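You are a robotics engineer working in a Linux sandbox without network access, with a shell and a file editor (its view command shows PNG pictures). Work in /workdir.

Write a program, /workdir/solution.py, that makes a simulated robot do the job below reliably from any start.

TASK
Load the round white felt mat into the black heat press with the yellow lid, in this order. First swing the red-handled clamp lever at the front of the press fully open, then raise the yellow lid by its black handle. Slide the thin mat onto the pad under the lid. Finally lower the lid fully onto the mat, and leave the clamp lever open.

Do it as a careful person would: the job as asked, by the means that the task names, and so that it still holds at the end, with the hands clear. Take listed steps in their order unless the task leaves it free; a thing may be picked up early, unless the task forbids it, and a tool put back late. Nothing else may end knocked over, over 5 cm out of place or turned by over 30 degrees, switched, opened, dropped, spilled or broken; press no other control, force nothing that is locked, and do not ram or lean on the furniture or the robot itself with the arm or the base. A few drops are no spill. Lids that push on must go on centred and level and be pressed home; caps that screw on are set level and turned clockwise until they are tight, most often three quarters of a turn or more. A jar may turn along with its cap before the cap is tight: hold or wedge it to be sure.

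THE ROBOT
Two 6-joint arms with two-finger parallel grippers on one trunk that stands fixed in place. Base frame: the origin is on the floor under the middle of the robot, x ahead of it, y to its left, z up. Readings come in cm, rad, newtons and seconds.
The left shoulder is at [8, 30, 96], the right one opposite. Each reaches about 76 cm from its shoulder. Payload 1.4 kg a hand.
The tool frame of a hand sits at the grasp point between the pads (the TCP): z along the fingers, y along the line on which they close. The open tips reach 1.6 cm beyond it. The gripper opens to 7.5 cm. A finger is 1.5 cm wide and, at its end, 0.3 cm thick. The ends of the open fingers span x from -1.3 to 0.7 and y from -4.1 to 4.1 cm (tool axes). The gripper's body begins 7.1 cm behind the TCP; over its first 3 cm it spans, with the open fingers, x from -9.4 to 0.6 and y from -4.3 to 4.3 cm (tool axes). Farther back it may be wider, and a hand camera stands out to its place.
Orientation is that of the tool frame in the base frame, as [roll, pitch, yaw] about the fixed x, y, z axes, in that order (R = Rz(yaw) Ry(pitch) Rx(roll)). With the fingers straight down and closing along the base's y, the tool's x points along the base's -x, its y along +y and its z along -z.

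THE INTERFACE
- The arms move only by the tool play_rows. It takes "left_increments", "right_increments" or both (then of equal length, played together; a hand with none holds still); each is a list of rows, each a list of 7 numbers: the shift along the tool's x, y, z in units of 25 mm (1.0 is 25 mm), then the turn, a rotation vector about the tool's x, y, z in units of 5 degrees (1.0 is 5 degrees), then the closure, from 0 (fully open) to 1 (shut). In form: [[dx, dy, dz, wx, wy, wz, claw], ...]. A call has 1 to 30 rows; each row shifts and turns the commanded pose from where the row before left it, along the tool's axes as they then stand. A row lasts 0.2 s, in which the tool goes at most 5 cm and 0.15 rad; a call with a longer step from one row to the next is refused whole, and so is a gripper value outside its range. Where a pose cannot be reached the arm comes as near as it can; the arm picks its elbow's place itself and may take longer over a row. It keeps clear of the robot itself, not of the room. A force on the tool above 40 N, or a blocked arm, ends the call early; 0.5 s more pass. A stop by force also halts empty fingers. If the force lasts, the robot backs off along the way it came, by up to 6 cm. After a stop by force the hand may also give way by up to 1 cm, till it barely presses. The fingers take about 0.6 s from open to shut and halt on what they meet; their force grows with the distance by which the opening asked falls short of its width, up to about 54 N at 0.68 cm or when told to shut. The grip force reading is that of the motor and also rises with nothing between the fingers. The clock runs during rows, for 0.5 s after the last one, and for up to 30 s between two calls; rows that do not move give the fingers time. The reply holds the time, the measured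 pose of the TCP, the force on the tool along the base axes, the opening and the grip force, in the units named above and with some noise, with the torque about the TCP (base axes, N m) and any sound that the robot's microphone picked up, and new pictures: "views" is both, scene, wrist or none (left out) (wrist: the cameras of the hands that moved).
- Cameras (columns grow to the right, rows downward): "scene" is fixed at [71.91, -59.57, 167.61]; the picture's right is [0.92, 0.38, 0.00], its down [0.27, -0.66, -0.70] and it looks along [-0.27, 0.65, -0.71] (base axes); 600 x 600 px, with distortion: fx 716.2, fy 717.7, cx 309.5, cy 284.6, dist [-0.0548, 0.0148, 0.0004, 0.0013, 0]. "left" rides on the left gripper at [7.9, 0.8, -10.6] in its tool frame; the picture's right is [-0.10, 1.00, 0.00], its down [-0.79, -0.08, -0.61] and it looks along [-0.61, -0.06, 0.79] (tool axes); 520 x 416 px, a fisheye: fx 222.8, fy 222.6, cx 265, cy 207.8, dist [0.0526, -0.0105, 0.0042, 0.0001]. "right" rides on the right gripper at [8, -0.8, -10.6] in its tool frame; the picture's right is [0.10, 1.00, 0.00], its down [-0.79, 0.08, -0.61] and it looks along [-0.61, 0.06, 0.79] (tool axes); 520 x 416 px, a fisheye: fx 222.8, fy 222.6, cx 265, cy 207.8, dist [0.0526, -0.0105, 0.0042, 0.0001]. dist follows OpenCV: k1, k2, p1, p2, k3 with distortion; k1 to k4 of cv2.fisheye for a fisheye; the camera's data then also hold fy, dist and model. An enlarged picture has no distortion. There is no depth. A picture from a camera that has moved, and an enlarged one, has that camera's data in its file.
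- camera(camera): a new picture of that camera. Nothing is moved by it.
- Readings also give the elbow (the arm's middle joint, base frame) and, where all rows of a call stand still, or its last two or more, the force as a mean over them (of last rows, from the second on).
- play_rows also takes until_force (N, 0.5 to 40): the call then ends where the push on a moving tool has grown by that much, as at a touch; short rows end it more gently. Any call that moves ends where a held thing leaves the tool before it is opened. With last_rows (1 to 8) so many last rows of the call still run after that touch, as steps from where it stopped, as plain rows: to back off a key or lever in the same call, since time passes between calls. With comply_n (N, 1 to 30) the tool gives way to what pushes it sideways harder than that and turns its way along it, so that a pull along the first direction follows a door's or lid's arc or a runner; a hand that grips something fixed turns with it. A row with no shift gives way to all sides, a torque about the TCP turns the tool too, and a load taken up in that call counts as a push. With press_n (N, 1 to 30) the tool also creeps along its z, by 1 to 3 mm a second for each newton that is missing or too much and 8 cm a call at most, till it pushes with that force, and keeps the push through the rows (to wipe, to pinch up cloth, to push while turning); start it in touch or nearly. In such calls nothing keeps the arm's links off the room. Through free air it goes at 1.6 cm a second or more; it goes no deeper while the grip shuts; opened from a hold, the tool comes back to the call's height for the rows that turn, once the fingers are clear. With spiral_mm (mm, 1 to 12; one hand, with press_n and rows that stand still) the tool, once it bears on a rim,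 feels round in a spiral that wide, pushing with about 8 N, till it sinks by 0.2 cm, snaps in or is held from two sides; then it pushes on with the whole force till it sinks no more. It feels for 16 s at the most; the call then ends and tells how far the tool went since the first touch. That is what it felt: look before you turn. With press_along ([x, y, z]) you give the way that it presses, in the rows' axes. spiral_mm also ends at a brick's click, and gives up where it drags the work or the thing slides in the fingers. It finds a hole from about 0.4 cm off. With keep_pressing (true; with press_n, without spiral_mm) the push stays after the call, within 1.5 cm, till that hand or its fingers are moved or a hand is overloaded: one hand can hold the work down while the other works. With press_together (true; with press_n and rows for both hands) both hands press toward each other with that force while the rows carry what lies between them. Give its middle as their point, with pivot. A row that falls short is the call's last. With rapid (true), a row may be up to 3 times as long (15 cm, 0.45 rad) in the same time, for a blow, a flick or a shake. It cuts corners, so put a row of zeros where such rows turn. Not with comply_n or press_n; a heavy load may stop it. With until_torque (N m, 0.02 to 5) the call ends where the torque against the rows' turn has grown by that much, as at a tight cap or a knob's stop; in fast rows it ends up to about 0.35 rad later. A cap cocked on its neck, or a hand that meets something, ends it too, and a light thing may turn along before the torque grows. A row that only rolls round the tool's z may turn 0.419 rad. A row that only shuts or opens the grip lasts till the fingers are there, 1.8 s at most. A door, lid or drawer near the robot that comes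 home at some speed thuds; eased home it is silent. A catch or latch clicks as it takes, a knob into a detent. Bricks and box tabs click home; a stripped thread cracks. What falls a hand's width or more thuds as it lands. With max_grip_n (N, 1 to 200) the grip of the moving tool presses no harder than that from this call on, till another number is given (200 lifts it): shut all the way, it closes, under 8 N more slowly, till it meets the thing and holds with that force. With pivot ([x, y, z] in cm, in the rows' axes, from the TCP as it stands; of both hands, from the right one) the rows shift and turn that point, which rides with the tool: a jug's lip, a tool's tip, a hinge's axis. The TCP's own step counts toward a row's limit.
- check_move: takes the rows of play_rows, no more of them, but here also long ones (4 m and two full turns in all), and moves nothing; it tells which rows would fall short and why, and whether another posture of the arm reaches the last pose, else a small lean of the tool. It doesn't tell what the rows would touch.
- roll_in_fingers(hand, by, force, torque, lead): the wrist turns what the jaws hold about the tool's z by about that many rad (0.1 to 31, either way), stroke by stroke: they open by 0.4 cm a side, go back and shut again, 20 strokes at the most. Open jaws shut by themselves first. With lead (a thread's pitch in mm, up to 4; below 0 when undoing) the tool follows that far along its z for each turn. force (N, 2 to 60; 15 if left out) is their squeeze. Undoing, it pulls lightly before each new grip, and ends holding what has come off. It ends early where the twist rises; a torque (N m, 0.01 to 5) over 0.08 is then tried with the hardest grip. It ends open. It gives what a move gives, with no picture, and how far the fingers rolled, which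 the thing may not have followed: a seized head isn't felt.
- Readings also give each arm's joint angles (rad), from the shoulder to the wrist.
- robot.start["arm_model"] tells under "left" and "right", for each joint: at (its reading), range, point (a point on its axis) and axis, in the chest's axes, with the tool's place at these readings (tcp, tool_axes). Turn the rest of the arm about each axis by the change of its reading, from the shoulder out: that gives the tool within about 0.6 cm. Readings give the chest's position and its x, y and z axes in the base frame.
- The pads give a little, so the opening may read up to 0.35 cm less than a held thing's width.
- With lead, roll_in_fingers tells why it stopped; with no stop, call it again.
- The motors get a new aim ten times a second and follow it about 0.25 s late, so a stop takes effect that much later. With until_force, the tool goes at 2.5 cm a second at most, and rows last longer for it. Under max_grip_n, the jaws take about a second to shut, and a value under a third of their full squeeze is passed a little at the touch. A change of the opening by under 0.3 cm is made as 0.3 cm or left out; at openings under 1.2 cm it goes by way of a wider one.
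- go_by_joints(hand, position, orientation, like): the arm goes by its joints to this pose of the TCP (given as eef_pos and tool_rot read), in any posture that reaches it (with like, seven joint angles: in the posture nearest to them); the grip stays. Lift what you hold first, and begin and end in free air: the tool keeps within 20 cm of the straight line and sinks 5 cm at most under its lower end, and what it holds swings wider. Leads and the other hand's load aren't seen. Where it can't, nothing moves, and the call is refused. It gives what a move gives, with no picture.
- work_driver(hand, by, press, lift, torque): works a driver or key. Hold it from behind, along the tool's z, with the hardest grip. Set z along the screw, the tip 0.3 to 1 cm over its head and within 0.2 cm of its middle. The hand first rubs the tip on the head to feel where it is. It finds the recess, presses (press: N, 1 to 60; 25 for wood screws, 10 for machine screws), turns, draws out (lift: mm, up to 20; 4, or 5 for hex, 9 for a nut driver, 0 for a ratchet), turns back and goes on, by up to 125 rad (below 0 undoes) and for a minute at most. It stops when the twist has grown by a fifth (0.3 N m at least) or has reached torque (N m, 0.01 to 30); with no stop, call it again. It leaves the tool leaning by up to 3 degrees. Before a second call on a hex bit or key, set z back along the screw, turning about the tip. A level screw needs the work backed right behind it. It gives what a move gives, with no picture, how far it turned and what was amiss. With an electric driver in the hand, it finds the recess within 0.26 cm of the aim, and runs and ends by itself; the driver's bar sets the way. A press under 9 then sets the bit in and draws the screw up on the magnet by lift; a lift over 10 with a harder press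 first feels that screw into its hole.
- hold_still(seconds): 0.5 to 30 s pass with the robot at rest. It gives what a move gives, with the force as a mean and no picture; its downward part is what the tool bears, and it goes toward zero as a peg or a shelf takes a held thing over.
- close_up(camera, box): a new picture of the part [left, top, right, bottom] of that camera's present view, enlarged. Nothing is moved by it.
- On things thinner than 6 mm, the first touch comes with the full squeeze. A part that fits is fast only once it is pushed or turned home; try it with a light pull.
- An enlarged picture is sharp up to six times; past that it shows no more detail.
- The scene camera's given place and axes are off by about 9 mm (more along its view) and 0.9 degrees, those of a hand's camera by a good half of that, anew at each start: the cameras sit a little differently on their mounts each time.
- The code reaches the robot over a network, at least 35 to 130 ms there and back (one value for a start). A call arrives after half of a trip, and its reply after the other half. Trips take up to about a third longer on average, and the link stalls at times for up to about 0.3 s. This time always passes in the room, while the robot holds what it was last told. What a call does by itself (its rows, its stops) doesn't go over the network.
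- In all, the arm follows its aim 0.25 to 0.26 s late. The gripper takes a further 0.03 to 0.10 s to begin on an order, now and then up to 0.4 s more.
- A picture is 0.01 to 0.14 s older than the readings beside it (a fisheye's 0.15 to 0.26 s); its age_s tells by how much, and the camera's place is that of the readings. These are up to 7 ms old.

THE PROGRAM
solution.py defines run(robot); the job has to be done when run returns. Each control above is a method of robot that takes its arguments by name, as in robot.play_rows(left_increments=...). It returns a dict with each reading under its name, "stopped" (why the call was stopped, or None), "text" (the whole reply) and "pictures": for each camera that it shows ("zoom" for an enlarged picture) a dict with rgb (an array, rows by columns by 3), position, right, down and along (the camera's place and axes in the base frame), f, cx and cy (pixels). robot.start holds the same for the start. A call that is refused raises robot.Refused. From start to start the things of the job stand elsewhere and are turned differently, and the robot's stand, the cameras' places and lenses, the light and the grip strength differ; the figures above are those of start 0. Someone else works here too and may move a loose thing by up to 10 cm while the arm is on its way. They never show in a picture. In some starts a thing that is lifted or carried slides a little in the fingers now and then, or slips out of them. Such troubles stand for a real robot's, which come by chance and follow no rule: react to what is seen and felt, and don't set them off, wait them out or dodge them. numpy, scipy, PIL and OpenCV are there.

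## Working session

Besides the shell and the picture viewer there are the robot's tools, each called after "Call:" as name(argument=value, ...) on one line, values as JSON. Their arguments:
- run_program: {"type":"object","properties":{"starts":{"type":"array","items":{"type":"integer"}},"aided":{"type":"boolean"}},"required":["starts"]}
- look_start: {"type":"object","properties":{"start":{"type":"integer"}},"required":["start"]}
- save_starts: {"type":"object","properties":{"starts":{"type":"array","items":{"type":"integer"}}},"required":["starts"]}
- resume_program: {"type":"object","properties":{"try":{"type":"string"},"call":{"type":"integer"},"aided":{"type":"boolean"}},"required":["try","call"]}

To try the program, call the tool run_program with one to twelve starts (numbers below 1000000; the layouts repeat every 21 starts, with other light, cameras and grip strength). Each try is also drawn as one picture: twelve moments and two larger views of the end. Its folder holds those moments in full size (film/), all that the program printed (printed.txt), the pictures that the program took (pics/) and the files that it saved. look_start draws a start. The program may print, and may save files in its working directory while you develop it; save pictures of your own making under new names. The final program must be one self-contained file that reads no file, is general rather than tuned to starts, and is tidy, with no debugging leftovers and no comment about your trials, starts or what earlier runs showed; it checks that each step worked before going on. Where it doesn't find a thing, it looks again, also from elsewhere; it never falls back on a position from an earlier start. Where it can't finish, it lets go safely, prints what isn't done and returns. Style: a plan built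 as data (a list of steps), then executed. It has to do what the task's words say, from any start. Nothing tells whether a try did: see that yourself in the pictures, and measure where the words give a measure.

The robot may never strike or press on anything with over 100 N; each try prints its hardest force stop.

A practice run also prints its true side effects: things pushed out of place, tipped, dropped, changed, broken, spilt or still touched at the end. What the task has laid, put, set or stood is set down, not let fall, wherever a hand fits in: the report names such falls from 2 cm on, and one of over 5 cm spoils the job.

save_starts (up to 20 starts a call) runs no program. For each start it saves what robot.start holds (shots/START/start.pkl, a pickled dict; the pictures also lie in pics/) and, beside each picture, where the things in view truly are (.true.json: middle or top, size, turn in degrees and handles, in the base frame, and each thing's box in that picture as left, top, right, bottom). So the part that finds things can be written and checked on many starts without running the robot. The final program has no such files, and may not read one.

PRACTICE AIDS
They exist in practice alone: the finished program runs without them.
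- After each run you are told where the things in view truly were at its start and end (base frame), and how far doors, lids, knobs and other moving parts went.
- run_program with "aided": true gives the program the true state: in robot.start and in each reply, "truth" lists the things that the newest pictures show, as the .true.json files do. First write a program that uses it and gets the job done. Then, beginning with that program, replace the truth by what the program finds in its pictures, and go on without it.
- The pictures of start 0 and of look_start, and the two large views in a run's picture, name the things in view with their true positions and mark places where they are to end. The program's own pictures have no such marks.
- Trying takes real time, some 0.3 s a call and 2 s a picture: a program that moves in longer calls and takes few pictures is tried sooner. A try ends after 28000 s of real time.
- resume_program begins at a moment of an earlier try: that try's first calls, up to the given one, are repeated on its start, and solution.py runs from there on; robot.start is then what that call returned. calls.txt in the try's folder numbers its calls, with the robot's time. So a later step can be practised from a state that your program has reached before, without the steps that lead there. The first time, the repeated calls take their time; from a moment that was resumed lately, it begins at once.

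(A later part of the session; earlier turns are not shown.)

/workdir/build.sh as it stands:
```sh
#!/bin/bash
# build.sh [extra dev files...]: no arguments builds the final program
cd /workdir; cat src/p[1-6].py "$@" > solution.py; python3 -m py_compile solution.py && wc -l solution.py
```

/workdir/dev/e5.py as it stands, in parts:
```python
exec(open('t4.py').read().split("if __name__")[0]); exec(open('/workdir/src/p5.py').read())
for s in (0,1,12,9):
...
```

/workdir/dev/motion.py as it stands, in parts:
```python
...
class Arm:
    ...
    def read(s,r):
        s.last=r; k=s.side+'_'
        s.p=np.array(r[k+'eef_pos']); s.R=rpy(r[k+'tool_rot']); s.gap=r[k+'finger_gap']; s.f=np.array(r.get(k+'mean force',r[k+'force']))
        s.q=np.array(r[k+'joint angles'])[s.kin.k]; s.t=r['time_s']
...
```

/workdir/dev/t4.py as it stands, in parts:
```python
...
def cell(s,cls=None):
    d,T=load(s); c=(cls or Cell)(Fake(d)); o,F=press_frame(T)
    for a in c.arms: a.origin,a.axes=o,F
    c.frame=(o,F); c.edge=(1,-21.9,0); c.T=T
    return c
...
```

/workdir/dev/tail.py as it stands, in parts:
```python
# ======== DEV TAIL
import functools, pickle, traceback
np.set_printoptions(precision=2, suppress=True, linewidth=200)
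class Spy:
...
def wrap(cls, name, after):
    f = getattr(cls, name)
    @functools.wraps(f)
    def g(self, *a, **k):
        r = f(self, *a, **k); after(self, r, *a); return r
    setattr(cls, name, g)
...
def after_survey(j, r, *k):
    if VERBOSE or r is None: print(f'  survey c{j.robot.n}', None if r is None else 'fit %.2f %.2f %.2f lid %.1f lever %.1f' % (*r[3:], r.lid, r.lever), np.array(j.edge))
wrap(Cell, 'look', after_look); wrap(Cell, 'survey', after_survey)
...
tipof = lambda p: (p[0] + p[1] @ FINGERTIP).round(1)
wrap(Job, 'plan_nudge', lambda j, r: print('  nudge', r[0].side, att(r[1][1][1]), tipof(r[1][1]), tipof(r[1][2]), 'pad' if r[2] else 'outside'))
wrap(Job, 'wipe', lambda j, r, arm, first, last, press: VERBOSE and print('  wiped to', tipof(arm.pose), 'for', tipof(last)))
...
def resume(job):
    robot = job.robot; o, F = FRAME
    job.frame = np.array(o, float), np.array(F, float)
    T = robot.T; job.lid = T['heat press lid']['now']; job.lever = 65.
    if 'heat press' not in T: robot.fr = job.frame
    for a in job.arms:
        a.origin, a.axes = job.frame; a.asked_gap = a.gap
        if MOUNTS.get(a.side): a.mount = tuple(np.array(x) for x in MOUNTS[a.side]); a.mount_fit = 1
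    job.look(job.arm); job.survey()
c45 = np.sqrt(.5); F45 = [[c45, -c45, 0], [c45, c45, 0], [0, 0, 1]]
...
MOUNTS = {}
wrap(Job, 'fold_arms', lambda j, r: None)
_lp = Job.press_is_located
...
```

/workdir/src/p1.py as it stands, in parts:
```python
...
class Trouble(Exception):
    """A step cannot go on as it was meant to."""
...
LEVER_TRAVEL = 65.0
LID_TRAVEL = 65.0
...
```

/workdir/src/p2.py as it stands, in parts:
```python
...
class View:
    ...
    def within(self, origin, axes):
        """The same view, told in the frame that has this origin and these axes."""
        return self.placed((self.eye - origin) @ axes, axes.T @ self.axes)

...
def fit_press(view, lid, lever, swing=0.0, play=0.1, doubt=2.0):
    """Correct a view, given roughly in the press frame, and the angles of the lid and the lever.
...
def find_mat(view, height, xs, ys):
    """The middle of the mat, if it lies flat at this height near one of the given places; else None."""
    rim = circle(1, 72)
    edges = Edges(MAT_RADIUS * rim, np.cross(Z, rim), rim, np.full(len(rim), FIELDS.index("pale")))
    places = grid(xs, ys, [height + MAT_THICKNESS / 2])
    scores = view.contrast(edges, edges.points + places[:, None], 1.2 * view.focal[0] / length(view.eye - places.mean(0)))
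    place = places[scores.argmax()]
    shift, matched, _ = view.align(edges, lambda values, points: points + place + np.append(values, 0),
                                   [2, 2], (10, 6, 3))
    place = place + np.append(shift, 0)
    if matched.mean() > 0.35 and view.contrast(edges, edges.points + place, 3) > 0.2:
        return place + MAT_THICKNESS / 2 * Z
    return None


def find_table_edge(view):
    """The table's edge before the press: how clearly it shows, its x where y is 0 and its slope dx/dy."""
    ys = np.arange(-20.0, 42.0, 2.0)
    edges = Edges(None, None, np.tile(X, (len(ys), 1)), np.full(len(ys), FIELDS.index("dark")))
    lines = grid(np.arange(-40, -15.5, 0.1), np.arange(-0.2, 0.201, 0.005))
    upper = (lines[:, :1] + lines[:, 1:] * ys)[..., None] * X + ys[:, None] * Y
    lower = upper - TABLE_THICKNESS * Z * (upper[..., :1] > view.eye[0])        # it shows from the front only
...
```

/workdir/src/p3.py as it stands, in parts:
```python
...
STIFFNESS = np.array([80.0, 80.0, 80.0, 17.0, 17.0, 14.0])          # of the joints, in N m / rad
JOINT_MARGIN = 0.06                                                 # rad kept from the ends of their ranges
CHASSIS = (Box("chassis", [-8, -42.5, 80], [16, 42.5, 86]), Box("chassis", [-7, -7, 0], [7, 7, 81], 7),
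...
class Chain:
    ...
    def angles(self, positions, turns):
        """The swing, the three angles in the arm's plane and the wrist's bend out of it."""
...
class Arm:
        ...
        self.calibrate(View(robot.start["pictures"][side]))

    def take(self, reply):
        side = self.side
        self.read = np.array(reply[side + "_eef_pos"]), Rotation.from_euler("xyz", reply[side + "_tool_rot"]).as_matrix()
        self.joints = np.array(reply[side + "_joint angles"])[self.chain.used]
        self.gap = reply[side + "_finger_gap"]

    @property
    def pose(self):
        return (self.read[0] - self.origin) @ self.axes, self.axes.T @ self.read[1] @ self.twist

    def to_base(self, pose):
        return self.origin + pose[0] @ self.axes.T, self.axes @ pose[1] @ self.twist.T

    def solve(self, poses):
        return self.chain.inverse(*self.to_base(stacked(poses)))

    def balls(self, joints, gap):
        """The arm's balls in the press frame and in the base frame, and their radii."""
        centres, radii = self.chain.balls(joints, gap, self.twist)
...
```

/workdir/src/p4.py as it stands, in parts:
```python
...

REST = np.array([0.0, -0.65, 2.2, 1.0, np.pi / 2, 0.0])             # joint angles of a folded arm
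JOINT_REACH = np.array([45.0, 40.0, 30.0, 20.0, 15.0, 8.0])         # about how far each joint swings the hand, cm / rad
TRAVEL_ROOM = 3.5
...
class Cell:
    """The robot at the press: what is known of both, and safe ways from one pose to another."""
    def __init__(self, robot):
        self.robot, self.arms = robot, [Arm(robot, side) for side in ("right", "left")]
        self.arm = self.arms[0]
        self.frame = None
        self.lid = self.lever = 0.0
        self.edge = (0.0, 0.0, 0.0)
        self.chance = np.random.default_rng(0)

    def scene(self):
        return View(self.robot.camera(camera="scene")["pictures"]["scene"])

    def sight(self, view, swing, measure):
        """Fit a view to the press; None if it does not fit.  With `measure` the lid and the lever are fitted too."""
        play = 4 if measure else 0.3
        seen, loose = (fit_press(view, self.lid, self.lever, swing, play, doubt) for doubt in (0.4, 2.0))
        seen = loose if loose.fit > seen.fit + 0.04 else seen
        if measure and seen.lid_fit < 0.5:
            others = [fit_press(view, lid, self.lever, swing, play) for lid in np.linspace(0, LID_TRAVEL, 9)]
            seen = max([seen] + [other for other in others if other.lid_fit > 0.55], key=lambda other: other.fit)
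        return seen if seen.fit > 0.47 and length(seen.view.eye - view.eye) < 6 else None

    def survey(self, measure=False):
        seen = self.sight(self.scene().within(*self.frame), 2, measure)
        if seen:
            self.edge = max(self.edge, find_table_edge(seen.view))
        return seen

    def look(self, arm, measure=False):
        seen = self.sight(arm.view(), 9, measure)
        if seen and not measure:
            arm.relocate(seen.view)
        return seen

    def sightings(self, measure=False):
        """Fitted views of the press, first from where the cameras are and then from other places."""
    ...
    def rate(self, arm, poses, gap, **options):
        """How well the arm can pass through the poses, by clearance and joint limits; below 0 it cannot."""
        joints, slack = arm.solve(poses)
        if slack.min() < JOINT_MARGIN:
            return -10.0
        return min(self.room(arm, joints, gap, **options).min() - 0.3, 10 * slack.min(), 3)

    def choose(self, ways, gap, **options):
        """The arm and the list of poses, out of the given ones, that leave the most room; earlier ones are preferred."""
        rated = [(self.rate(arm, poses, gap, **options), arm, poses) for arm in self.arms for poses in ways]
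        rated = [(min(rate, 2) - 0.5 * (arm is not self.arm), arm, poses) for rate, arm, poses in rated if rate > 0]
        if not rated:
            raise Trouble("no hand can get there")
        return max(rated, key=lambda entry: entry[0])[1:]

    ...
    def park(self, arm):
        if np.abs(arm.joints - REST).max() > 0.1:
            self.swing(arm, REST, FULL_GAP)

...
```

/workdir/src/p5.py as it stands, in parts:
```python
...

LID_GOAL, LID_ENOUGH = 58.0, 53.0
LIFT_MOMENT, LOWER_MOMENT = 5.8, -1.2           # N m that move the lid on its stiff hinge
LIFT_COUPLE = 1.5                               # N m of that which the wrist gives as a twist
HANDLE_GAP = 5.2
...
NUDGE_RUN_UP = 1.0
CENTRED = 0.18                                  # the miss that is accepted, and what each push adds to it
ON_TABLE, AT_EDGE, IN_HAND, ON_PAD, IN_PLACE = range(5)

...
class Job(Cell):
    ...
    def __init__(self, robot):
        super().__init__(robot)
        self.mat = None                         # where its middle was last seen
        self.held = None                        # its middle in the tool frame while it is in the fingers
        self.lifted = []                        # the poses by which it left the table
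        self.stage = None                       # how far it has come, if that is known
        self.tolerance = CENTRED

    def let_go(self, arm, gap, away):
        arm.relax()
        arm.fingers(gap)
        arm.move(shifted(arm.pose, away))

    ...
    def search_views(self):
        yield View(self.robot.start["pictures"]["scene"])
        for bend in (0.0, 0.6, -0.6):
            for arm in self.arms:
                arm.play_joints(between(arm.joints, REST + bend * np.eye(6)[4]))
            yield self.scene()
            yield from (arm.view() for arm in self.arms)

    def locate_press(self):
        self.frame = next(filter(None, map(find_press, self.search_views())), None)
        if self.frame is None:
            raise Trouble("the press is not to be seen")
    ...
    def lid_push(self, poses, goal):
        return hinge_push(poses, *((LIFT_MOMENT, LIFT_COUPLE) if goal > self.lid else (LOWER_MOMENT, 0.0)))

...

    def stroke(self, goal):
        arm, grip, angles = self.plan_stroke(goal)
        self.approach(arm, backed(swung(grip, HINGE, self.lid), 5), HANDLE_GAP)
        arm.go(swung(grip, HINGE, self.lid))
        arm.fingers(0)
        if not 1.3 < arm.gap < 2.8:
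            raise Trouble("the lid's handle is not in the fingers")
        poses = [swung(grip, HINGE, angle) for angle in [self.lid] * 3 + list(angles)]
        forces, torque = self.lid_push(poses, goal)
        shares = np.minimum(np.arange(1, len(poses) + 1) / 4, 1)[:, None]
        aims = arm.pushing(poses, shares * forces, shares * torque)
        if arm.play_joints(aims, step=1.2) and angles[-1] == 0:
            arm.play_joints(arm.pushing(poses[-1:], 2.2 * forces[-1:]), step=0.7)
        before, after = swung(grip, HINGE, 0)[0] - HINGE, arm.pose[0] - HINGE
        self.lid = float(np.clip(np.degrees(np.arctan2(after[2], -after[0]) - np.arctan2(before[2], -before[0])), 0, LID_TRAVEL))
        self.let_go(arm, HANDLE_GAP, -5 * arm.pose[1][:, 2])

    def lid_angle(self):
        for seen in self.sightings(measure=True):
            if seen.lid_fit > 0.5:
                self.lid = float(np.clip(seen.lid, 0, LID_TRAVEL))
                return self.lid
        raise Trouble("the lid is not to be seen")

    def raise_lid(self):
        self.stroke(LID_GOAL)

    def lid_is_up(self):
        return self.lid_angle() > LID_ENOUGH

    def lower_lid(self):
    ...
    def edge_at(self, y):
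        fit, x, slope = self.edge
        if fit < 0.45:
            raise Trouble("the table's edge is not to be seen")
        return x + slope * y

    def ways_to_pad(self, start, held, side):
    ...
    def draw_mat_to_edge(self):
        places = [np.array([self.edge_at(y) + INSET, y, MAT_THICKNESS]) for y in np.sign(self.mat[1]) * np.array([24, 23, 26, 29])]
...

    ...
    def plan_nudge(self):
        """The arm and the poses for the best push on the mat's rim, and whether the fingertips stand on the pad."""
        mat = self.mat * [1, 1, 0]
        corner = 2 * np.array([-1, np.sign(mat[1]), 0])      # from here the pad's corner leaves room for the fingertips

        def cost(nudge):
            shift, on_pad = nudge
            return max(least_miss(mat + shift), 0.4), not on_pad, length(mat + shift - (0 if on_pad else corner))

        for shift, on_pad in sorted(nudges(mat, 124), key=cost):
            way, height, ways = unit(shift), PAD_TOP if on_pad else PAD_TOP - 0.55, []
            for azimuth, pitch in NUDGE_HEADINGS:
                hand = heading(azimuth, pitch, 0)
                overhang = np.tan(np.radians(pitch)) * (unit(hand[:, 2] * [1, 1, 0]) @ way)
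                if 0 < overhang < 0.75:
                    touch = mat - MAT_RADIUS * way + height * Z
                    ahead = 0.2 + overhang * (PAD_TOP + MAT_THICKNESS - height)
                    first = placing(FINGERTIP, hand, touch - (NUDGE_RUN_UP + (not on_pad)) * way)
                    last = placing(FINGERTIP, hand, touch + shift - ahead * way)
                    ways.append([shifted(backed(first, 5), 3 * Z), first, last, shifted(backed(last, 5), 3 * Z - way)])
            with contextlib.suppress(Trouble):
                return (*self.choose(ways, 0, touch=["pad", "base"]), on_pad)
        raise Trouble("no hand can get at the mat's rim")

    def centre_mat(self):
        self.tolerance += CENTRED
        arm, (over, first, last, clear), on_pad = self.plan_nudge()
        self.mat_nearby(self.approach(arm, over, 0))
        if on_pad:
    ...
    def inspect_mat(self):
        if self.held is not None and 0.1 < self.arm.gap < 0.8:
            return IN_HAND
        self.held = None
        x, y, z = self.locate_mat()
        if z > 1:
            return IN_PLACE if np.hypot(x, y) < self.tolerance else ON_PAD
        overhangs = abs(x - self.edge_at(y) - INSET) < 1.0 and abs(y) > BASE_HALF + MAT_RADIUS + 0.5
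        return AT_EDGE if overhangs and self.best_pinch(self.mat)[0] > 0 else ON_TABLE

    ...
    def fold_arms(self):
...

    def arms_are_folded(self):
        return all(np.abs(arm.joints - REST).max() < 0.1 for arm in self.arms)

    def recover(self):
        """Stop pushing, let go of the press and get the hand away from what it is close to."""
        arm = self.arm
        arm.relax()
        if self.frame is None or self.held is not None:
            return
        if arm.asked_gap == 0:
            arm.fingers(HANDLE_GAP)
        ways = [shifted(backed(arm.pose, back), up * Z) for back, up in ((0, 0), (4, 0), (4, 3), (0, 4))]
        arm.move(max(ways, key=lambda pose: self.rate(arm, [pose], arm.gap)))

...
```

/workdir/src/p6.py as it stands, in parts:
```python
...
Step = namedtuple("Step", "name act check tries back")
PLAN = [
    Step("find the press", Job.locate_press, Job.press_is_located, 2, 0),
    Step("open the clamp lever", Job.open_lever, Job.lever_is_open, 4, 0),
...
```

```bash
cd /workdir; grep -E "^ang|STOP|q0|stroke" runs/030_start1/printed.txt | cut -c1-260
```

```text
  stroke left (-60,-15) [49.4 58. ]
q0 [0.44 0.68 1.06 0.   1.77 0.81] ranges [[-2.58 -1.54  0.03 -1.54  0.03 -2.06]
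ang 49.4 M 2.0 True aim-q [-0.04 -0.02 -0.03 -0.04  0.04  0.03] q-nom [-0.   -0.    0.   -0.01  0.01  0.  ] dp 5.1 dR 0.13 F [-3.18 -5.87 -2.9 ] T [ 0.19 -0.35  0.28] gap 2.15 TRUE lever=65.0 lid=49.3 mat=[
   !! STOP call 14 stopped in row 5 (left hand): the arm was blocked; the commanded pose is now the measured one
ang 49.4 M 4.0 False aim-q [-0.08 -0.05 -0.06 -0.09  0.11  0.05] q-nom [-0.01 -0.    0.01 -0.01 -0.02  0.01] dp 11.0 dR 0.29 F [-1.98  7.92 -3.6 ] T [-0.41 -0.13 -0.37] gap 2.15 TRUE lever=65.0 lid=49.2 mat=[
   !! STOP call 16 stopped in row 12 (left hand): the arm was blocked; the commanded pose is now the measured one
ang 49.4 M 5.0 False aim-q [-0.09 -0.06 -0.07 -0.12  0.17  0.06] q-nom [-0.02 -0.    0.01 -0.01 -0.05  0.01] dp 13.7 dR 0.38 F [-2.97  6.79 -4.7 ] T [-0.18 -0.04 -0.29] gap 2.18 TRUE lever=65.0 lid=49.0 mat=[
   !! STOP call 18 stopped in row 14 (left hand): the arm was blocked; the commanded pose is now the measured one
ang 49.4 M 5.8 False aim-q [-0.11 -0.07 -0.09 -0.11  0.21  0.07] q-nom [-0.02 -0.01  0.03 -0.03 -0.08  0.02] dp 15.9 dR 0.44 F [-3.39  7.35 -5.9 ] T [-0.54 -0.2  -0.29] gap 2.18 TRUE lever=65.0 lid=49.0 mat=[
   !! STOP call 20 stopped in row 14 (left hand): the arm was blocked; the commanded pose is now the measured one
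ang 51.4 M 5.8 False aim-q [-0.12 -0.06 -0.1  -0.12  0.23  0.1 ] q-nom [-0.01 -0.01  0.03 -0.02 -0.09 -0.02] dp 16.2 dR 0.46 F [-5.02  7.57 -7.3 ] T [-0.49 -0.16 -0.31] gap 2.18 TRUE lever=65.0 lid=48.9 mat=[
   !! STOP call 22 stopped in row 14 (left hand): the arm was blocked; the commanded pose is now the measured one
ang 53.4 M 5.8 False aim-q [-0.13 -0.05 -0.11 -0.11  0.24  0.13] q-nom [-0.01 -0.02  0.05 -0.02 -0.1  -0.05] dp 16.5 dR 0.48 F [-5.3   8.27 -7.3 ] T [-0.39 -0.23 -0.24] gap 2.18 TRUE lever=65.0 lid=49.0 mat=[
   !! STOP call 24 stopped in row 15 (left hand): the arm was blocked; the commanded pose is now the measured one
ang 55.4 M 5.8 False aim-q [-0.14 -0.04 -0.1  -0.12  0.25  0.16] q-nom [ 0.   -0.02  0.05 -0.   -0.11 -0.08] dp 16.9 dR 0.51 F [-3.96  9.62 -4.3 ] T [-0.31 -0.28 -0.48] gap 2.15 TRUE lever=65.0 lid=49.0 mat=[
   !! STOP call 26 stopped in row 15 (left hand): the arm was blocked; the commanded pose is now the measured one
ang 57.4 M 5.8 False aim-q [-0.14 -0.02 -0.13 -0.09  0.26  0.19] q-nom [ 0.01 -0.03  0.08 -0.03 -0.12 -0.1 ] dp 17.0 dR 0.52 F [-2.47  2.9  -3.  ] T [-0.25 -0.28 -0.52] gap 2.15 TRUE lever=65.0 lid=49.6 mat=[
   !! STOP call 28 stopped in row 15 (left hand): the arm was blocked; the commanded pose is now the measured one
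ang 59.4 M 5.8 False aim-q [-0.15 -0.01 -0.13 -0.09  0.26  0.19] q-nom [ 0.01 -0.03  0.08 -0.02 -0.12 -0.11] dp 16.7 dR 0.52 F [-4.24  8.91 -7.2 ] T [-0.22 -0.36 -0.53] gap 2.15 TRUE lever=65.0 lid=51.2 mat=[
   !! STOP call 30 stopped in row 16 (left hand): the arm was blocked; the commanded pose is now the measured one
ang 59.4 M 6.5 False aim-q [-0.15 -0.02 -0.13 -0.08  0.29  0.19] q-nom [-0.   -0.03  0.08 -0.04 -0.12 -0.09] dp 17.8 dR 0.55 F [-5.87  5.73 -8.1 ] T [-0.37 -0.16 -0.31] gap 2.15 TRUE lever=65.0 lid=52.8 mat=[
   !! STOP call 32 stopped in row 17 (left hand): the arm was blocked; the commanded pose is now the measured one
ang 59.4 M 7.2 False aim-q [-0.17 -0.02 -0.15 -0.06  0.3   0.17] q-nom [-0.01 -0.04  0.1  -0.08 -0.12 -0.07] dp 19.0 dR 0.56 F [-4.88  5.87 -6.3 ] T [-0.47 -0.22 -0.52] gap 2.15 TRUE lever=65.0 lid=54.3 mat=[
```

```bash
cd /workdir; python3 - <<'E'
def edit(f,*pairs):
    s=open(f).read()
    for a,b in pairs:
        assert s.count(a)==1,(f,a,s.count(a)); s=s.replace(a,b)
    open(f,'w').write(s)
edit('src/p3.py',
("""    def to_base(self, pose):""","""    @property
    def folded(self):
        return np.abs(self.joints - REST).max() < 0.2

    def to_base(self, pose):"""),
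("""JOINT_MARGIN = 0.06 ""","""REST = np.array([0.0, -0.65, 2.2, 1.0, np.pi / 2, 0.0])             # joint angles of a folded arm
JOINT_MARGIN = 0.06 """))
edit('src/p4.py',
("""REST = np.array([0.0, -0.65, 2.2, 1.0, np.pi / 2, 0.0])             # joint angles of a folded arm
""",""),
("""        if np.abs(arm.joints - REST).max() > 0.1:
""","""        if not arm.folded:
"""),
("""        seen = self.sight(self.scene().within(*self.frame), 2, measure)
        if seen:
            self.edge = max(self.edge, find_table_edge(seen.view))
        return seen
""","""        return self.sight(self.scene().within(*self.frame), 2, measure)
"""),
("""        self.edge = (0.0, 0.0, 0.0)
""",""),
("""        if measure and seen.lid_fit < 0.5:
            others = [fit_press(view, lid, self.lever, swing, play) for lid in np.linspace(0, LID_TRAVEL, 9)]
            seen = max([seen] + [other for other in others if other.lid_fit > 0.55], key=lambda other: other.fit)
""","""        if measure and seen.lid_fit < 0.5:
            others = [fit_press(view, lid, self.lever, swing, play) for lid in np.linspace(0, LID_TRAVEL, 9)]
            seen = max([seen] + [other for other in others if other.lid_fit > 0.55], key=lambda other: other.fit)
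        if measure and seen.lever_fit < 0.3:
            others = [fit_press(seen.view, seen.lid, lever, 0, play, 0.4) for lever in np.linspace(0, LEVER_TRAVEL, 9)]
            seen = max([seen] + [other for other in others if other.lever_fit > 0.5], key=lambda other: other.lever_fit)
"""))
edit('src/p5.py',
("""LID_GOAL, LID_ENOUGH = 58.0, 53.0
LIFT_MOMENT, LOWER_MOMENT = 5.8, -1.2           # N m that move the lid on its stiff hinge
""","""LID_GOAL, LID_ENOUGH, LID_LEAST = 58.0, 53.0, 45.0
LIFT_MOMENT, LOWER_MOMENT = 5.8, -1.2           # N m that move the lid on its stiff hinge
MOST_MOMENT = 7.8                               # N m to which the lift may grow where the lid lags
"""),
("""CENTRED = 0.18                                  # the miss that is accepted, and what each push adds to it
""","""CENTRED, WELL_ON = 0.5, 1.4                     # the miss that is aimed at, and the largest that is accepted
"""),
("""        self.tolerance = CENTRED
""","""        self.edge = (0.0, 0.0, 0.0)             # of the table, as find_table_edge tells it
        self.lift_moment = LIFT_MOMENT
        self.strokes = self.pushes = 0
"""),
("""        for arm in self.arms:
            self.park(arm)
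            self.look(arm)
        self.survey()

    def press_is_located(self):
        return self.frame is not None and any(self.sightings())
""","""        self.fold_arms()
        for seen in filter(None, [self.survey()] + [self.look(arm) for arm in self.arms]):
            self.edge = max(self.edge, find_table_edge(seen.view))

    def press_is_located(self):
        for seen in self.sightings() if self.frame else ():
            self.edge = max(self.edge, find_table_edge(seen.view))
            if self.edge[0] > 0.45:
                return True
        return False
"""),
("""*((LIFT_MOMENT, LIFT_COUPLE) if goal""","""*((self.lift_moment, LIFT_COUPLE) if goal"""),
("""    def stroke(self, goal):
        arm, grip""","""    def stroke(self, goal):
        \"\"\"Take the lid toward the goal with one grip; returns the angle that was meant to be reached.\"\"\"
        arm, grip"""),
("""        self.let_go(arm, HANDLE_GAP, -5 * arm.pose[1][:, 2])

""","""        self.let_go(arm, HANDLE_GAP, -5 * arm.pose[1][:, 2])
        return angles[-1]

"""),
("""        self.stroke(LID_GOAL)

    def lid_is_up(self):
        return self.lid_angle() > LID_ENOUGH
""","""        self.strokes += 1
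        lag = self.stroke(LID_GOAL) - self.lid
        self.lift_moment = min(self.lift_moment + np.clip(0.15 * lag, -0.3, 0.7), MOST_MOMENT)

    def lid_is_up(self):
        return self.lid_angle() > (LID_ENOUGH if self.strokes < 6 else LID_LEAST)
"""),
("""        fit, x, slope = self.edge
        if fit < 0.45:
            raise Trouble("the table's edge is not to be seen")
        return x + slope * y
""","""        _, x, slope = self.edge
        return x + slope * y
"""),
("""whether the fingertips stand on the pad.\"\"\"
        mat = self.mat""","""whether the fingertips stand on the pad.

        None if no hand can get at the rim.
        \"\"\"
        mat = self.mat"""),
("""        raise Trouble("no hand can get at the mat's rim")

    def centre_mat(self):
        self.tolerance += CENTRED
        arm, (over, first, last, clear), on_pad = self.plan_nudge()
""","""        return None

    def centre_mat(self):
        nudge = self.plan_nudge()
        if nudge is None:
            raise Trouble("no hand can get at the mat's rim")
        arm, (over, first, last, clear), on_pad = nudge
        self.pushes += 1
"""),
("""            return IN_PLACE if np.hypot(x, y) < self.tolerance else ON_PAD
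""","""            miss = np.hypot(x, y)
            as_near_as_can_be = miss < WELL_ON and (miss < CENTRED + 0.1 * self.pushes or self.plan_nudge() is None)
            return IN_PLACE if as_near_as_can_be else ON_PAD
"""),
("""all(np.abs(arm.joints - REST).max() < 0.1 for arm in self.arms)""","""all(arm.folded for arm in self.arms)"""),
("""        if arm.asked_gap == 0:
""","""        if arm.asked_gap == 0 and arm.gap > 0.8:
"""),
)
edit('src/p6.py',("""Step("find the press", ""","""Step("find the press and the table's edge", """))
edit('dev/tail.py',
("""wrap(Job, 'plan_nudge', lambda j, r: print(""","""wrap(Job, 'plan_nudge', lambda j, r: r and print("""),
(""", np.array(j.edge))""",""")"""),
("""wrap(Job, 'fold_arms', lambda j, r: None)""","""wrap(Job, 'press_is_located', lambda j, r: print('  edge', np.array(j.edge)))
wrap(Job, 'raise_lid', lambda j, r: print('  moment %.2f' % j.lift_moment))"""),
("""    job.look(job.arm); job.survey()""","""    job.look(job.arm); job.edge = (1, -21.9, 0)"""),
)
E
cat > dev/ed.py <<'E'
def edit(f,*pairs):
    s=open(f).read()
    for a,b in pairs:
        assert s.count(a)==1,(f,a,s.count(a)); s=s.replace(a,b)
    open(f,'w').write(s)
E
./build.sh dev/tail.py; cd dev; cat > e6.py <<'E'
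exec(open('t4.py').read().split("if __name__")[0]); exec(open('/workdir/src/p5.py').read())
for s in (0,1,12,9):
    c=cell(s,Job); c.lever=65; c.lid=54
    print('start',s)
    for y in (21.5,24,28,32,37):
        row=[]
        for x in (-20,-15,-10,-5,0,5):
            c.mat=np.array([x,y,.3]); c.arm=c.arms[1 if s!=9 else 0]
            def fake(ways,gap,**o):
                r=Cell.choose(c,ways,gap,**o); row.append('%s az%3d p%d %.1f'%(r[0].side[0],np.degrees(np.arctan2(r[1][1][1][1,2],r[1][1][1][0,2])),np.degrees(-np.arcsin(r[1][1][1][2,2])),c.rate(r[0],r[1],gap,**o))); raise KeyError
            c.choose=fake
            try: c.draw_mat_to_edge()
            except KeyError: pass
            except Trouble: row.append('none')
        print(y,' | '.join(row))
E
python3 e6.py
```

```text
1369 solution.py
start 0
21.5 l az-19 p67 3.0 | l az-19 p67 3.0 | l az-19 p67 3.0 | l az  0 p67 2.0 | l az-19 p55 3.0 | l az-20 p44 1.4
24 l az-19 p67 3.0 | l az  0 p67 2.0 | l az  0 p67 2.0 | l az  0 p67 2.0 | l az-19 p55 3.0 | l az-20 p44 1.4
28 l az  0 p67 2.0 | l az  0 p67 2.0 | l az  0 p67 2.0 | l az  0 p67 2.0 | l az-19 p55 3.0 | l az-20 p44 1.4
32 l az  0 p67 2.0 | l az  0 p67 2.0 | l az  0 p67 2.0 | l az  0 p67 2.0 | l az-19 p55 2.1 | r az 40 p45 1.4
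37 l az  0 p67 1.6 | l az  0 p67 1.7 | l az  0 p67 0.7 | l az  0 p67 0.6 | l az  0 p67 0.6 | r az 40 p45 0.8
start 1
21.5 l az-19 p67 3.0 | l az-19 p67 3.0 | l az  0 p67 2.1 | l az  0 p67 2.1 | l az  0 p55 2.1 | l az-40 p45 1.4
24 l az  0 p67 2.3 | l az  0 p67 2.8 | l az  0 p67 2.8 | l az  0 p67 2.8 | l az  0 p55 2.1 | l az-40 p45 1.4
28 l az  0 p67 2.8 | l az  0 p67 2.8 | l az  0 p67 2.8 | l az  0 p67 2.8 | l az  0 p55 2.1 | l az-20 p44 1.4
32 l az  0 p67 2.8 | l az  0 p67 2.8 | l az  0 p67 2.8 | l az  0 p67 2.8 | l az  0 p55 2.1 | l az  0 p45 1.1
37 l az  0 p67 2.8 | l az-40 p67 2.0 | l az  0 p67 0.7 | l az  0 p67 0.6 | l az  0 p67 0.6 | l az  0 p55 0.4
start 12
21.5 l az  0 p67 3.0 | l az  0 p67 3.0 | l az  0 p67 3.0 | l az  0 p67 3.0 | l az  0 p55 3.0 | l az-20 p44 1.4
24 l az  0 p67 3.0 | l az  0 p67 3.0 | l az  0 p67 3.0 | l az  0 p67 3.0 | l az  0 p55 3.0 | l az-20 p44 1.4
28 l az  0 p67 3.0 | l az  0 p67 3.0 | l az  0 p67 3.0 | l az  0 p67 3.0 | l az  0 p55 3.0 | l az-20 p44 1.4
32 l az  0 p67 3.0 | l az  0 p67 3.0 | l az  0 p67 3.0 | l az  0 p67 3.0 | l az  0 p55 3.0 | l az  0 p45 1.2
37 l az  0 p67 1.6 | l az  0 p55 2.0 | l az  0 p67 0.7 | l az  0 p67 0.6 | l az  0 p67 0.6 | l az  0 p55 0.4
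start 9
21.5 r az  0 p67 2.8 | r az  0 p67 3.0 | r az  0 p67 3.0 | r az  0 p67 3.0 | r az  0 p55 2.1 | r az-40 p45 1.3
24 r az  0 p67 2.8 | r az  0 p67 3.0 | r az  0 p67 3.0 | r az  0 p67 3.0 | r az  0 p55 2.1 | r az-40 p45 1.3
28 r az  0 p67 2.8 | r az  0 p67 3.0 | r az  0 p67 3.0 | r az  0 p67 3.0 | r az  0 p55 2.1 | r az 40 p45 1.3
32 r az  0 p67 2.8 | r az  0 p67 3.0 | r az  0 p67 3.0 | r az  0 p67 3.0 | r az  0 p55 2.1 | r az 40 p45 1.3
37 r az  0 p67 2.8 | r az-40 p67 2.0 | r az 40 p45 0.9 | r az 40 p45 0.8 | r az 40 p45 0.8 | r az 40 p45 0.8
```

```bash
cd /workdir; python3 - <<'E'
exec(open('dev/ed.py').read())
edit('dev/tail.py',("import functools, pickle, traceback\n","""import functools, pickle, traceback, builtins
LOG = open('log.txt', 'w')
def print(*a):
    builtins.print(*a, file=LOG, flush=True)
    if str(a[0]).startswith(('trouble', 'done', 'not done')): builtins.print(*a)
"""))
E
./build.sh dev/tail.py
```

```text
1373 solution.py
```

Call:
run_program(starts=[12,2,3,5], aided=true)

```text
start 12: the program ran to its end; ended at 289 s after 195 calls; force stops 0; side effects: none; picture: runs/031_start12/film.png
truly, at the start (base frame, cm): heat press clamp lever middle [57.0, -10.9, 95.8], turned to -0.0 degrees (shut 0.0, open 65.0); heat press lid middle [67.1, -0.8, 89.9], turned to -0.0 degrees (shut 0.0, open 65.0); felt slipmat middle [41.0, 8.2, 80.1], turned -117.0 degrees; board wiper middle [33.9, 26.9, 81.5], turned 135.0 degrees; desk fan speed dial middle [54.1, 28.6, 84.7], turned to 0.0 degrees (shut 0.0, open 120.0); heat press temperature knob middle [59.8, -14.5, 83.7], turned to -0.0 degrees (shut -135.0, open 135.0); heat press switch middle [63.2, -18.2, 83.1], turned to -18.0 degrees (shut -18.0, open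 18.0); sprung clamp tongue middle [58.3, -9.6, 90.0], slid to 0.22 (shut 0.0, open 0.5); desk fan middle [59.0, 33.6, 99.9], turned -45.0 degrees; desk fan vanes middle [56.1, 30.6, 106.5], turned to 0.0 degrees (shut 0.0, open 180.0); fan cord middle [63.6, 49.1, 83.8]; fan plug middle [64.9, 53.6, 97.0], turned -45.0 degrees; heat press middle [69.3, 1.4, 88.0], turned -45.0 degrees
truly, at the end (base frame, cm): heat press clamp lever middle [52.0, -15.9, 89.3], turned to 65.0 degrees (shut 0.0, open 65.0); heat press lid middle [67.1, -0.8, 90.0], turned to 0.2 degrees (shut 0.0, open 65.0); felt slipmat middle [67.3, -0.6, 87.4], turned -144.0 degrees; heat press pad top [67.2, -0.7, 87.2], turned -45.0 degrees; board wiper middle [33.9, 26.9, 81.5], turned 135.0 degrees; desk fan vanes middle [56.1, 30.6, 106.5], turned to 0.0 degrees (shut 0.0, open 180.0); desk fan speed dial middle [54.1, 28.6, 84.7], turned to 0.0 degrees (shut 0.0, open 120.0); desk fan middle [59.0, 33.6, 99.9], turned -45.0 degrees; sprung clamp tongue middle [58.3, -9.6, 90.3], slid to -0.0 (shut 0.0, open 0.5); heat press temperature knob middle [59.8, -14.5, 83.7], turned to 0.0 degrees (shut -135.0, open 135.0); heat press switch middle [63.2, -18.2, 83.1], turned to -18.0 degrees (shut -18.0, open 18.0)
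truly, parts that move: heat press clamp lever turns from 0 (shut) to 65 (open) degrees: -0 at the start, -0 to 65 on the way, 65 at the end; heat press lid turns from 0 (shut) to 65 (open) degrees: -0 at the start, -0 to 56.7 on the way, 0.2 at the end; desk fan speed dial turns from 0 (shut) to 120 (open) degrees: 0 at the start, 0 to 0 on the way, 0 at the end; heat press temperature knob turns from -135 (shut) to 135 (open) degrees: -0 at the start, -0 to -0 on the way, 0 at the end; heat press switch turns from -18 (shut) to 18 (open) degrees: -18 at the start, -18 to -18 on the way, -18 at the end; sprung clamp tongue slides from 0 (shut) to 5 (open) mm: 2.2 at the start, -0 to 2.2 on the way, -0 at the end; desk fan vanes turns from 0 (shut) to 180 (open) degrees: 0 at the start, 0 to 0 on the way, 0 at the end
done: the mat lies on the pad, the lid is down and the clamp lever is open

start 2: the program ran to its end; ended at 232 s after 163 calls; force stops 0; side effects: none; picture: runs/031_start2/film.png
truly, at the start (base frame, cm): heat press clamp lever middle [37.6, -53.0, 95.8], turned to -0.0 degrees (shut 0.0, open 65.0); heat press lid middle [51.9, -53.0, 89.9], turned to -0.0 degrees (shut 0.0, open 65.0); felt slipmat middle [40.3, -28.5, 80.1], turned -179.0 degrees; heat press switch middle [36.8, -62.5, 83.1], turned to -18.0 degrees (shut -18.0, open 18.0); heat press temperature knob middle [37.0, -57.5, 83.7], turned to -0.0 degrees (shut -135.0, open 135.0); sprung clamp tongue middle [39.5, -53.0, 90.0], slid to 0.22 (shut 0.0, open 0.5); side plate middle [54.0, 57.8, 92.0], turned 90.0 degrees; heat press middle [55.0, -53.0, 88.0], turned -90.0 degrees; board wiper middle [48.0, -10.0, 81.5], turned 90.0 degrees; top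 tea unit drawer middle [54.9, 67.5, 78.7], slid to 0.0 (shut 0.0, open 47.5); guitar tuner button middle [33.5, -100.2, 99.1], slid to -0.0 (shut 0.0, open 0.3)
truly, at the end (base frame, cm): heat press clamp lever middle [30.5, -53.0, 89.3], turned to 65.0 degrees (shut 0.0, open 65.0); heat press lid middle [51.9, -53.0, 90.0], turned to 0.2 degrees (shut 0.0, open 65.0); felt slipmat middle [51.6, -52.9, 87.4], turned 157.0 degrees; sponge middle [32.0, 54.8, 92.6]; sprung clamp tongue middle [39.5, -53.0, 90.3], slid to -0.0 (shut 0.0, open 0.5); heat press temperature knob middle [37.0, -57.5, 83.7], turned to 0.0 degrees (shut -135.0, open 135.0); board wiper middle [48.0, -10.0, 81.5], turned 90.0 degrees; side plate middle [54.0, 57.8, 92.0], turned 90.0 degrees; heat press middle [55.0, -53.0, 88.0], turned -90.0 degrees; desk fan vanes middle [66.3, -23.0, 106.5], turned to 0.0 degrees (shut 0.0, open 180.0); desk fan speed dial middle [63.5, -23.0, 84.7], turned to 0.0 degrees (shut 0.0, open 120.0)
truly, parts that move: heat press clamp lever turns from 0 (shut) to 65 (open) degrees: -0 at the start, -0 to 65 on the way, 65 at the end; heat press lid turns from 0 (shut) to 65 (open) degrees: -0 at the start, -0 to 51.7 on the way, 0.2 at the end; heat press switch turns from -18 (shut) to 18 (open) degrees: -18 at the start, -18 to -18 on the way, -18 at the end; heat press temperature knob turns from -135 (shut) to 135 (open) degrees: -0 at the start, -0 to -0 on the way, 0 at the end; sprung clamp tongue slides from 0 (shut) to 5 (open) mm: 2.2 at the start, -0 to 2.2 on the way, -0 at the end; top tea unit drawer slides from 0 (shut) to 475 (open) mm: 0 at the start, 0 to 0 on the way, 0 at the end; guitar tuner button slides from 0 (shut) to 3 (open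) mm: -0 at the start, -0 to -0 on the way, -0 at the end; desk fan vanes turns from 0 (shut) to 180 (open) degrees: 0 at the start, 0 to 0 on the way, 0 at the end
trouble: the right arm finds no free way
trouble: the right arm finds no free way
trouble: the right arm finds no free way
trouble: the right arm finds no free way
trouble: the right arm finds no free way
trouble: the right arm finds no free way
done: the mat lies on the pad, the lid is down and the clamp lever is open

start 3: the program ran to its end; ended at 387 s after 287 calls; force stops 2, the hardest at 40 N; side effects: none; picture: runs/031_start3/film.png
truly, at the start (base frame, cm): heat press clamp lever middle [60.5, -14.4, 95.8], turned to -0.0 degrees (shut 0.0, open 65.0); heat press lid middle [70.7, -4.3, 89.9], turned to -0.0 degrees (shut 0.0, open 65.0); felt slipmat middle [46.0, 7.4, 80.1], turned 52.0 degrees; board wiper middle [37.5, 23.3, 81.5], turned 135.0 degrees; heat press temperature knob middle [63.3, -18.0, 83.7], turned to -0.0 degrees (shut -135.0, open 135.0); desk fan speed dial middle [57.6, 25.1, 84.7], turned to 0.0 degrees (shut 0.0, open 120.0); sprung clamp tongue middle [61.9, -13.1, 90.0], slid to 0.22 (shut 0.0, open 0.5); desk fan middle [62.6, 30.0, 99.9], turned -45.0 degrees; desk fan vanes middle [59.6, 27.1, 106.5], turned to 0.0 degrees (shut 0.0, open 180.0); fan cord middle [67.1, 45.6, 83.8]; fan plug middle [68.5, 50.1, 97.0], turned -45.0 degrees; heat press middle [72.8, -2.1, 88.0], turned -45.0 degrees
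truly, at the end (base frame, cm): heat press clamp lever middle [55.5, -19.4, 89.3], turned to 65.0 degrees (shut 0.0, open 65.0); heat press lid middle [70.7, -4.3, 89.9], turned to 0.2 degrees (shut 0.0, open 65.0); felt slipmat middle [71.1, -5.5, 87.3], turned 32.0 degrees; heat press pad top [70.7, -4.2, 87.2], turned -45.0 degrees; board wiper middle [37.5, 23.3, 81.5], turned 135.0 degrees; desk fan vanes middle [59.6, 27.1, 106.5], turned to 0.0 degrees (shut 0.0, open 180.0); desk fan speed dial middle [57.6, 25.1, 84.7], turned to 0.0 degrees (shut 0.0, open 120.0); desk fan middle [62.6, 30.0, 99.9], turned -45.0 degrees; sprung clamp tongue middle [61.8, -13.1, 90.3], slid to -0.0 (shut 0.0, open 0.5); heat press temperature knob middle [63.3, -18.0, 83.7], turned to 0.0 degrees (shut -135.0, open 135.0)
truly, parts that move: heat press clamp lever turns from 0 (shut) to 65 (open) degrees: -0 at the start, -0 to 65 on the way, 65 at the end; heat press lid turns from 0 (shut) to 65 (open) degrees: -0 at the start, -0 to 47.9 on the way, 0.2 at the end; heat press temperature knob turns from -135 (shut) to 135 (open) degrees: -0 at the start, -0 to -0 on the way, 0 at the end; desk fan speed dial turns from 0 (shut) to 120 (open) degrees: 0 at the start, 0 to 0 on the way, 0 at the end; sprung clamp tongue slides from 0 (shut) to 5 (open) mm: 2.2 at the start, -0 to 2.2 on the way, -0 at the end; desk fan vanes turns from 0 (shut) to 180 (open) degrees: 0 at the start, 0 to 0 on the way, 0 at the end; heat press switch turns from -18 (shut) to 18 (open) degrees: -18 at the start, -18 to -18 on the way, -18 at the end; guitar tuner button slides from 0 (shut) to 3 (open) mm: -0 at the start, -0 to -0 on the way, -0 at the end
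trouble: the right hand did not get to its place
trouble: the right hand did not get to its place
trouble: the right hand did not get to its place
trouble: the right hand did not get to its place
trouble: the right hand did not get to its place
trouble: the right hand did not get to its place
trouble: the right hand did not get to its place
not done: take the hands away

start 5: the program ran to its end; ended at 361 s after 239 calls; force stops 0; side effects: none; picture: runs/031_start5/film.png
truly, at the start (base frame, cm): heat press clamp lever middle [57.0, -18.0, 95.8], turned to -0.0 degrees (shut 0.0, open 65.0); heat press lid middle [67.1, -7.8, 89.9], turned to -0.0 degrees (shut 0.0, open 65.0); felt slipmat middle [48.8, 5.9, 80.1], turned 44.0 degrees; heat press pad top [67.2, -7.8, 87.2], turned -45.0 degrees; board wiper middle [33.9, 19.8, 81.5], turned 135.0 degrees; heat press temperature knob middle [59.8, -21.5, 83.7], turned to -0.0 degrees (shut -135.0, open 135.0); sprung clamp tongue middle [58.3, -16.6, 90.0], slid to 0.22 (shut 0.0, open 0.5); heat press switch middle [63.2, -25.2, 83.1], turned to -18.0 degrees (shut -18.0, open 18.0); desk fan speed dial middle [54.1, 21.5, 84.7], turned to 0.0 degrees (shut 0.0, open 120.0); desk fan middle [59.0, 26.5, 99.9], turned -45.0 degrees; desk fan vanes middle [56.1, 23.6, 106.5], turned to 0.0 degrees (shut 0.0, open 180.0); fan cord middle [63.6, 42.1, 83.8]; fan plug middle [64.9, 46.5, 97.0], turned -45.0 degrees; heat press middle [69.3, -5.7, 88.0], turned -45.0 degrees
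truly, at the end (base frame, cm): heat press clamp lever middle [52.0, -23.0, 89.3], turned to 65.0 degrees (shut 0.0, open 65.0); heat press lid middle [67.1, -7.8, 89.9], turned to 0.2 degrees (shut 0.0, open 65.0); felt slipmat middle [66.8, -7.6, 87.3], turned 17.0 degrees; heat press pad top [67.2, -7.8, 87.2], turned -45.0 degrees; board wiper middle [33.9, 19.8, 81.5], turned 135.0 degrees; desk fan vanes middle [56.1, 23.6, 106.5], turned to 0.0 degrees (shut 0.0, open 180.0); desk fan speed dial middle [54.1, 21.5, 84.7], turned to 0.0 degrees (shut 0.0, open 120.0); desk fan middle [59.0, 26.5, 99.9], turned -45.0 degrees; sprung clamp tongue middle [58.3, -16.6, 90.3], slid to -0.0 (shut 0.0, open 0.5); heat press temperature knob middle [59.8, -21.5, 83.7], turned to 0.0 degrees (shut -135.0, open 135.0); heat press switch middle [63.2, -25.2, 83.1], turned to -18.0 degrees (shut -18.0, open 18.0); fan cord middle [63.6, 42.1, 83.8]
truly, parts that move: heat press clamp lever turns from 0 (shut) to 65 (open) degrees: -0 at the start, -0 to 65 on the way, 65 at the end; heat press lid turns from 0 (shut) to 65 (open) degrees: -0 at the start, -0 to 55.6 on the way, 0.2 at the end; heat press temperature knob turns from -135 (shut) to 135 (open) degrees: -0 at the start, -0 to -0 on the way, 0 at the end; sprung clamp tongue slides from 0 (shut) to 5 (open) mm: 2.2 at the start, -0 to 2.2 on the way, -0 at the end; heat press switch turns from -18 (shut) to 18 (open) degrees: -18 at the start, -18 to -18 on the way, -18 at the end; desk fan speed dial turns from 0 (shut) to 120 (open) degrees: 0 at the start, 0 to 0 on the way, 0 at the end; desk fan vanes turns from 0 (shut) to 180 (open) degrees: 0 at the start, 0 to 0 on the way, 0 at the end
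trouble: the right arm met something
trouble: no hand can get there
trouble: the mat is no longer where it was
done: the mat lies on the pad, the lid is down and the clamp lever is open
```

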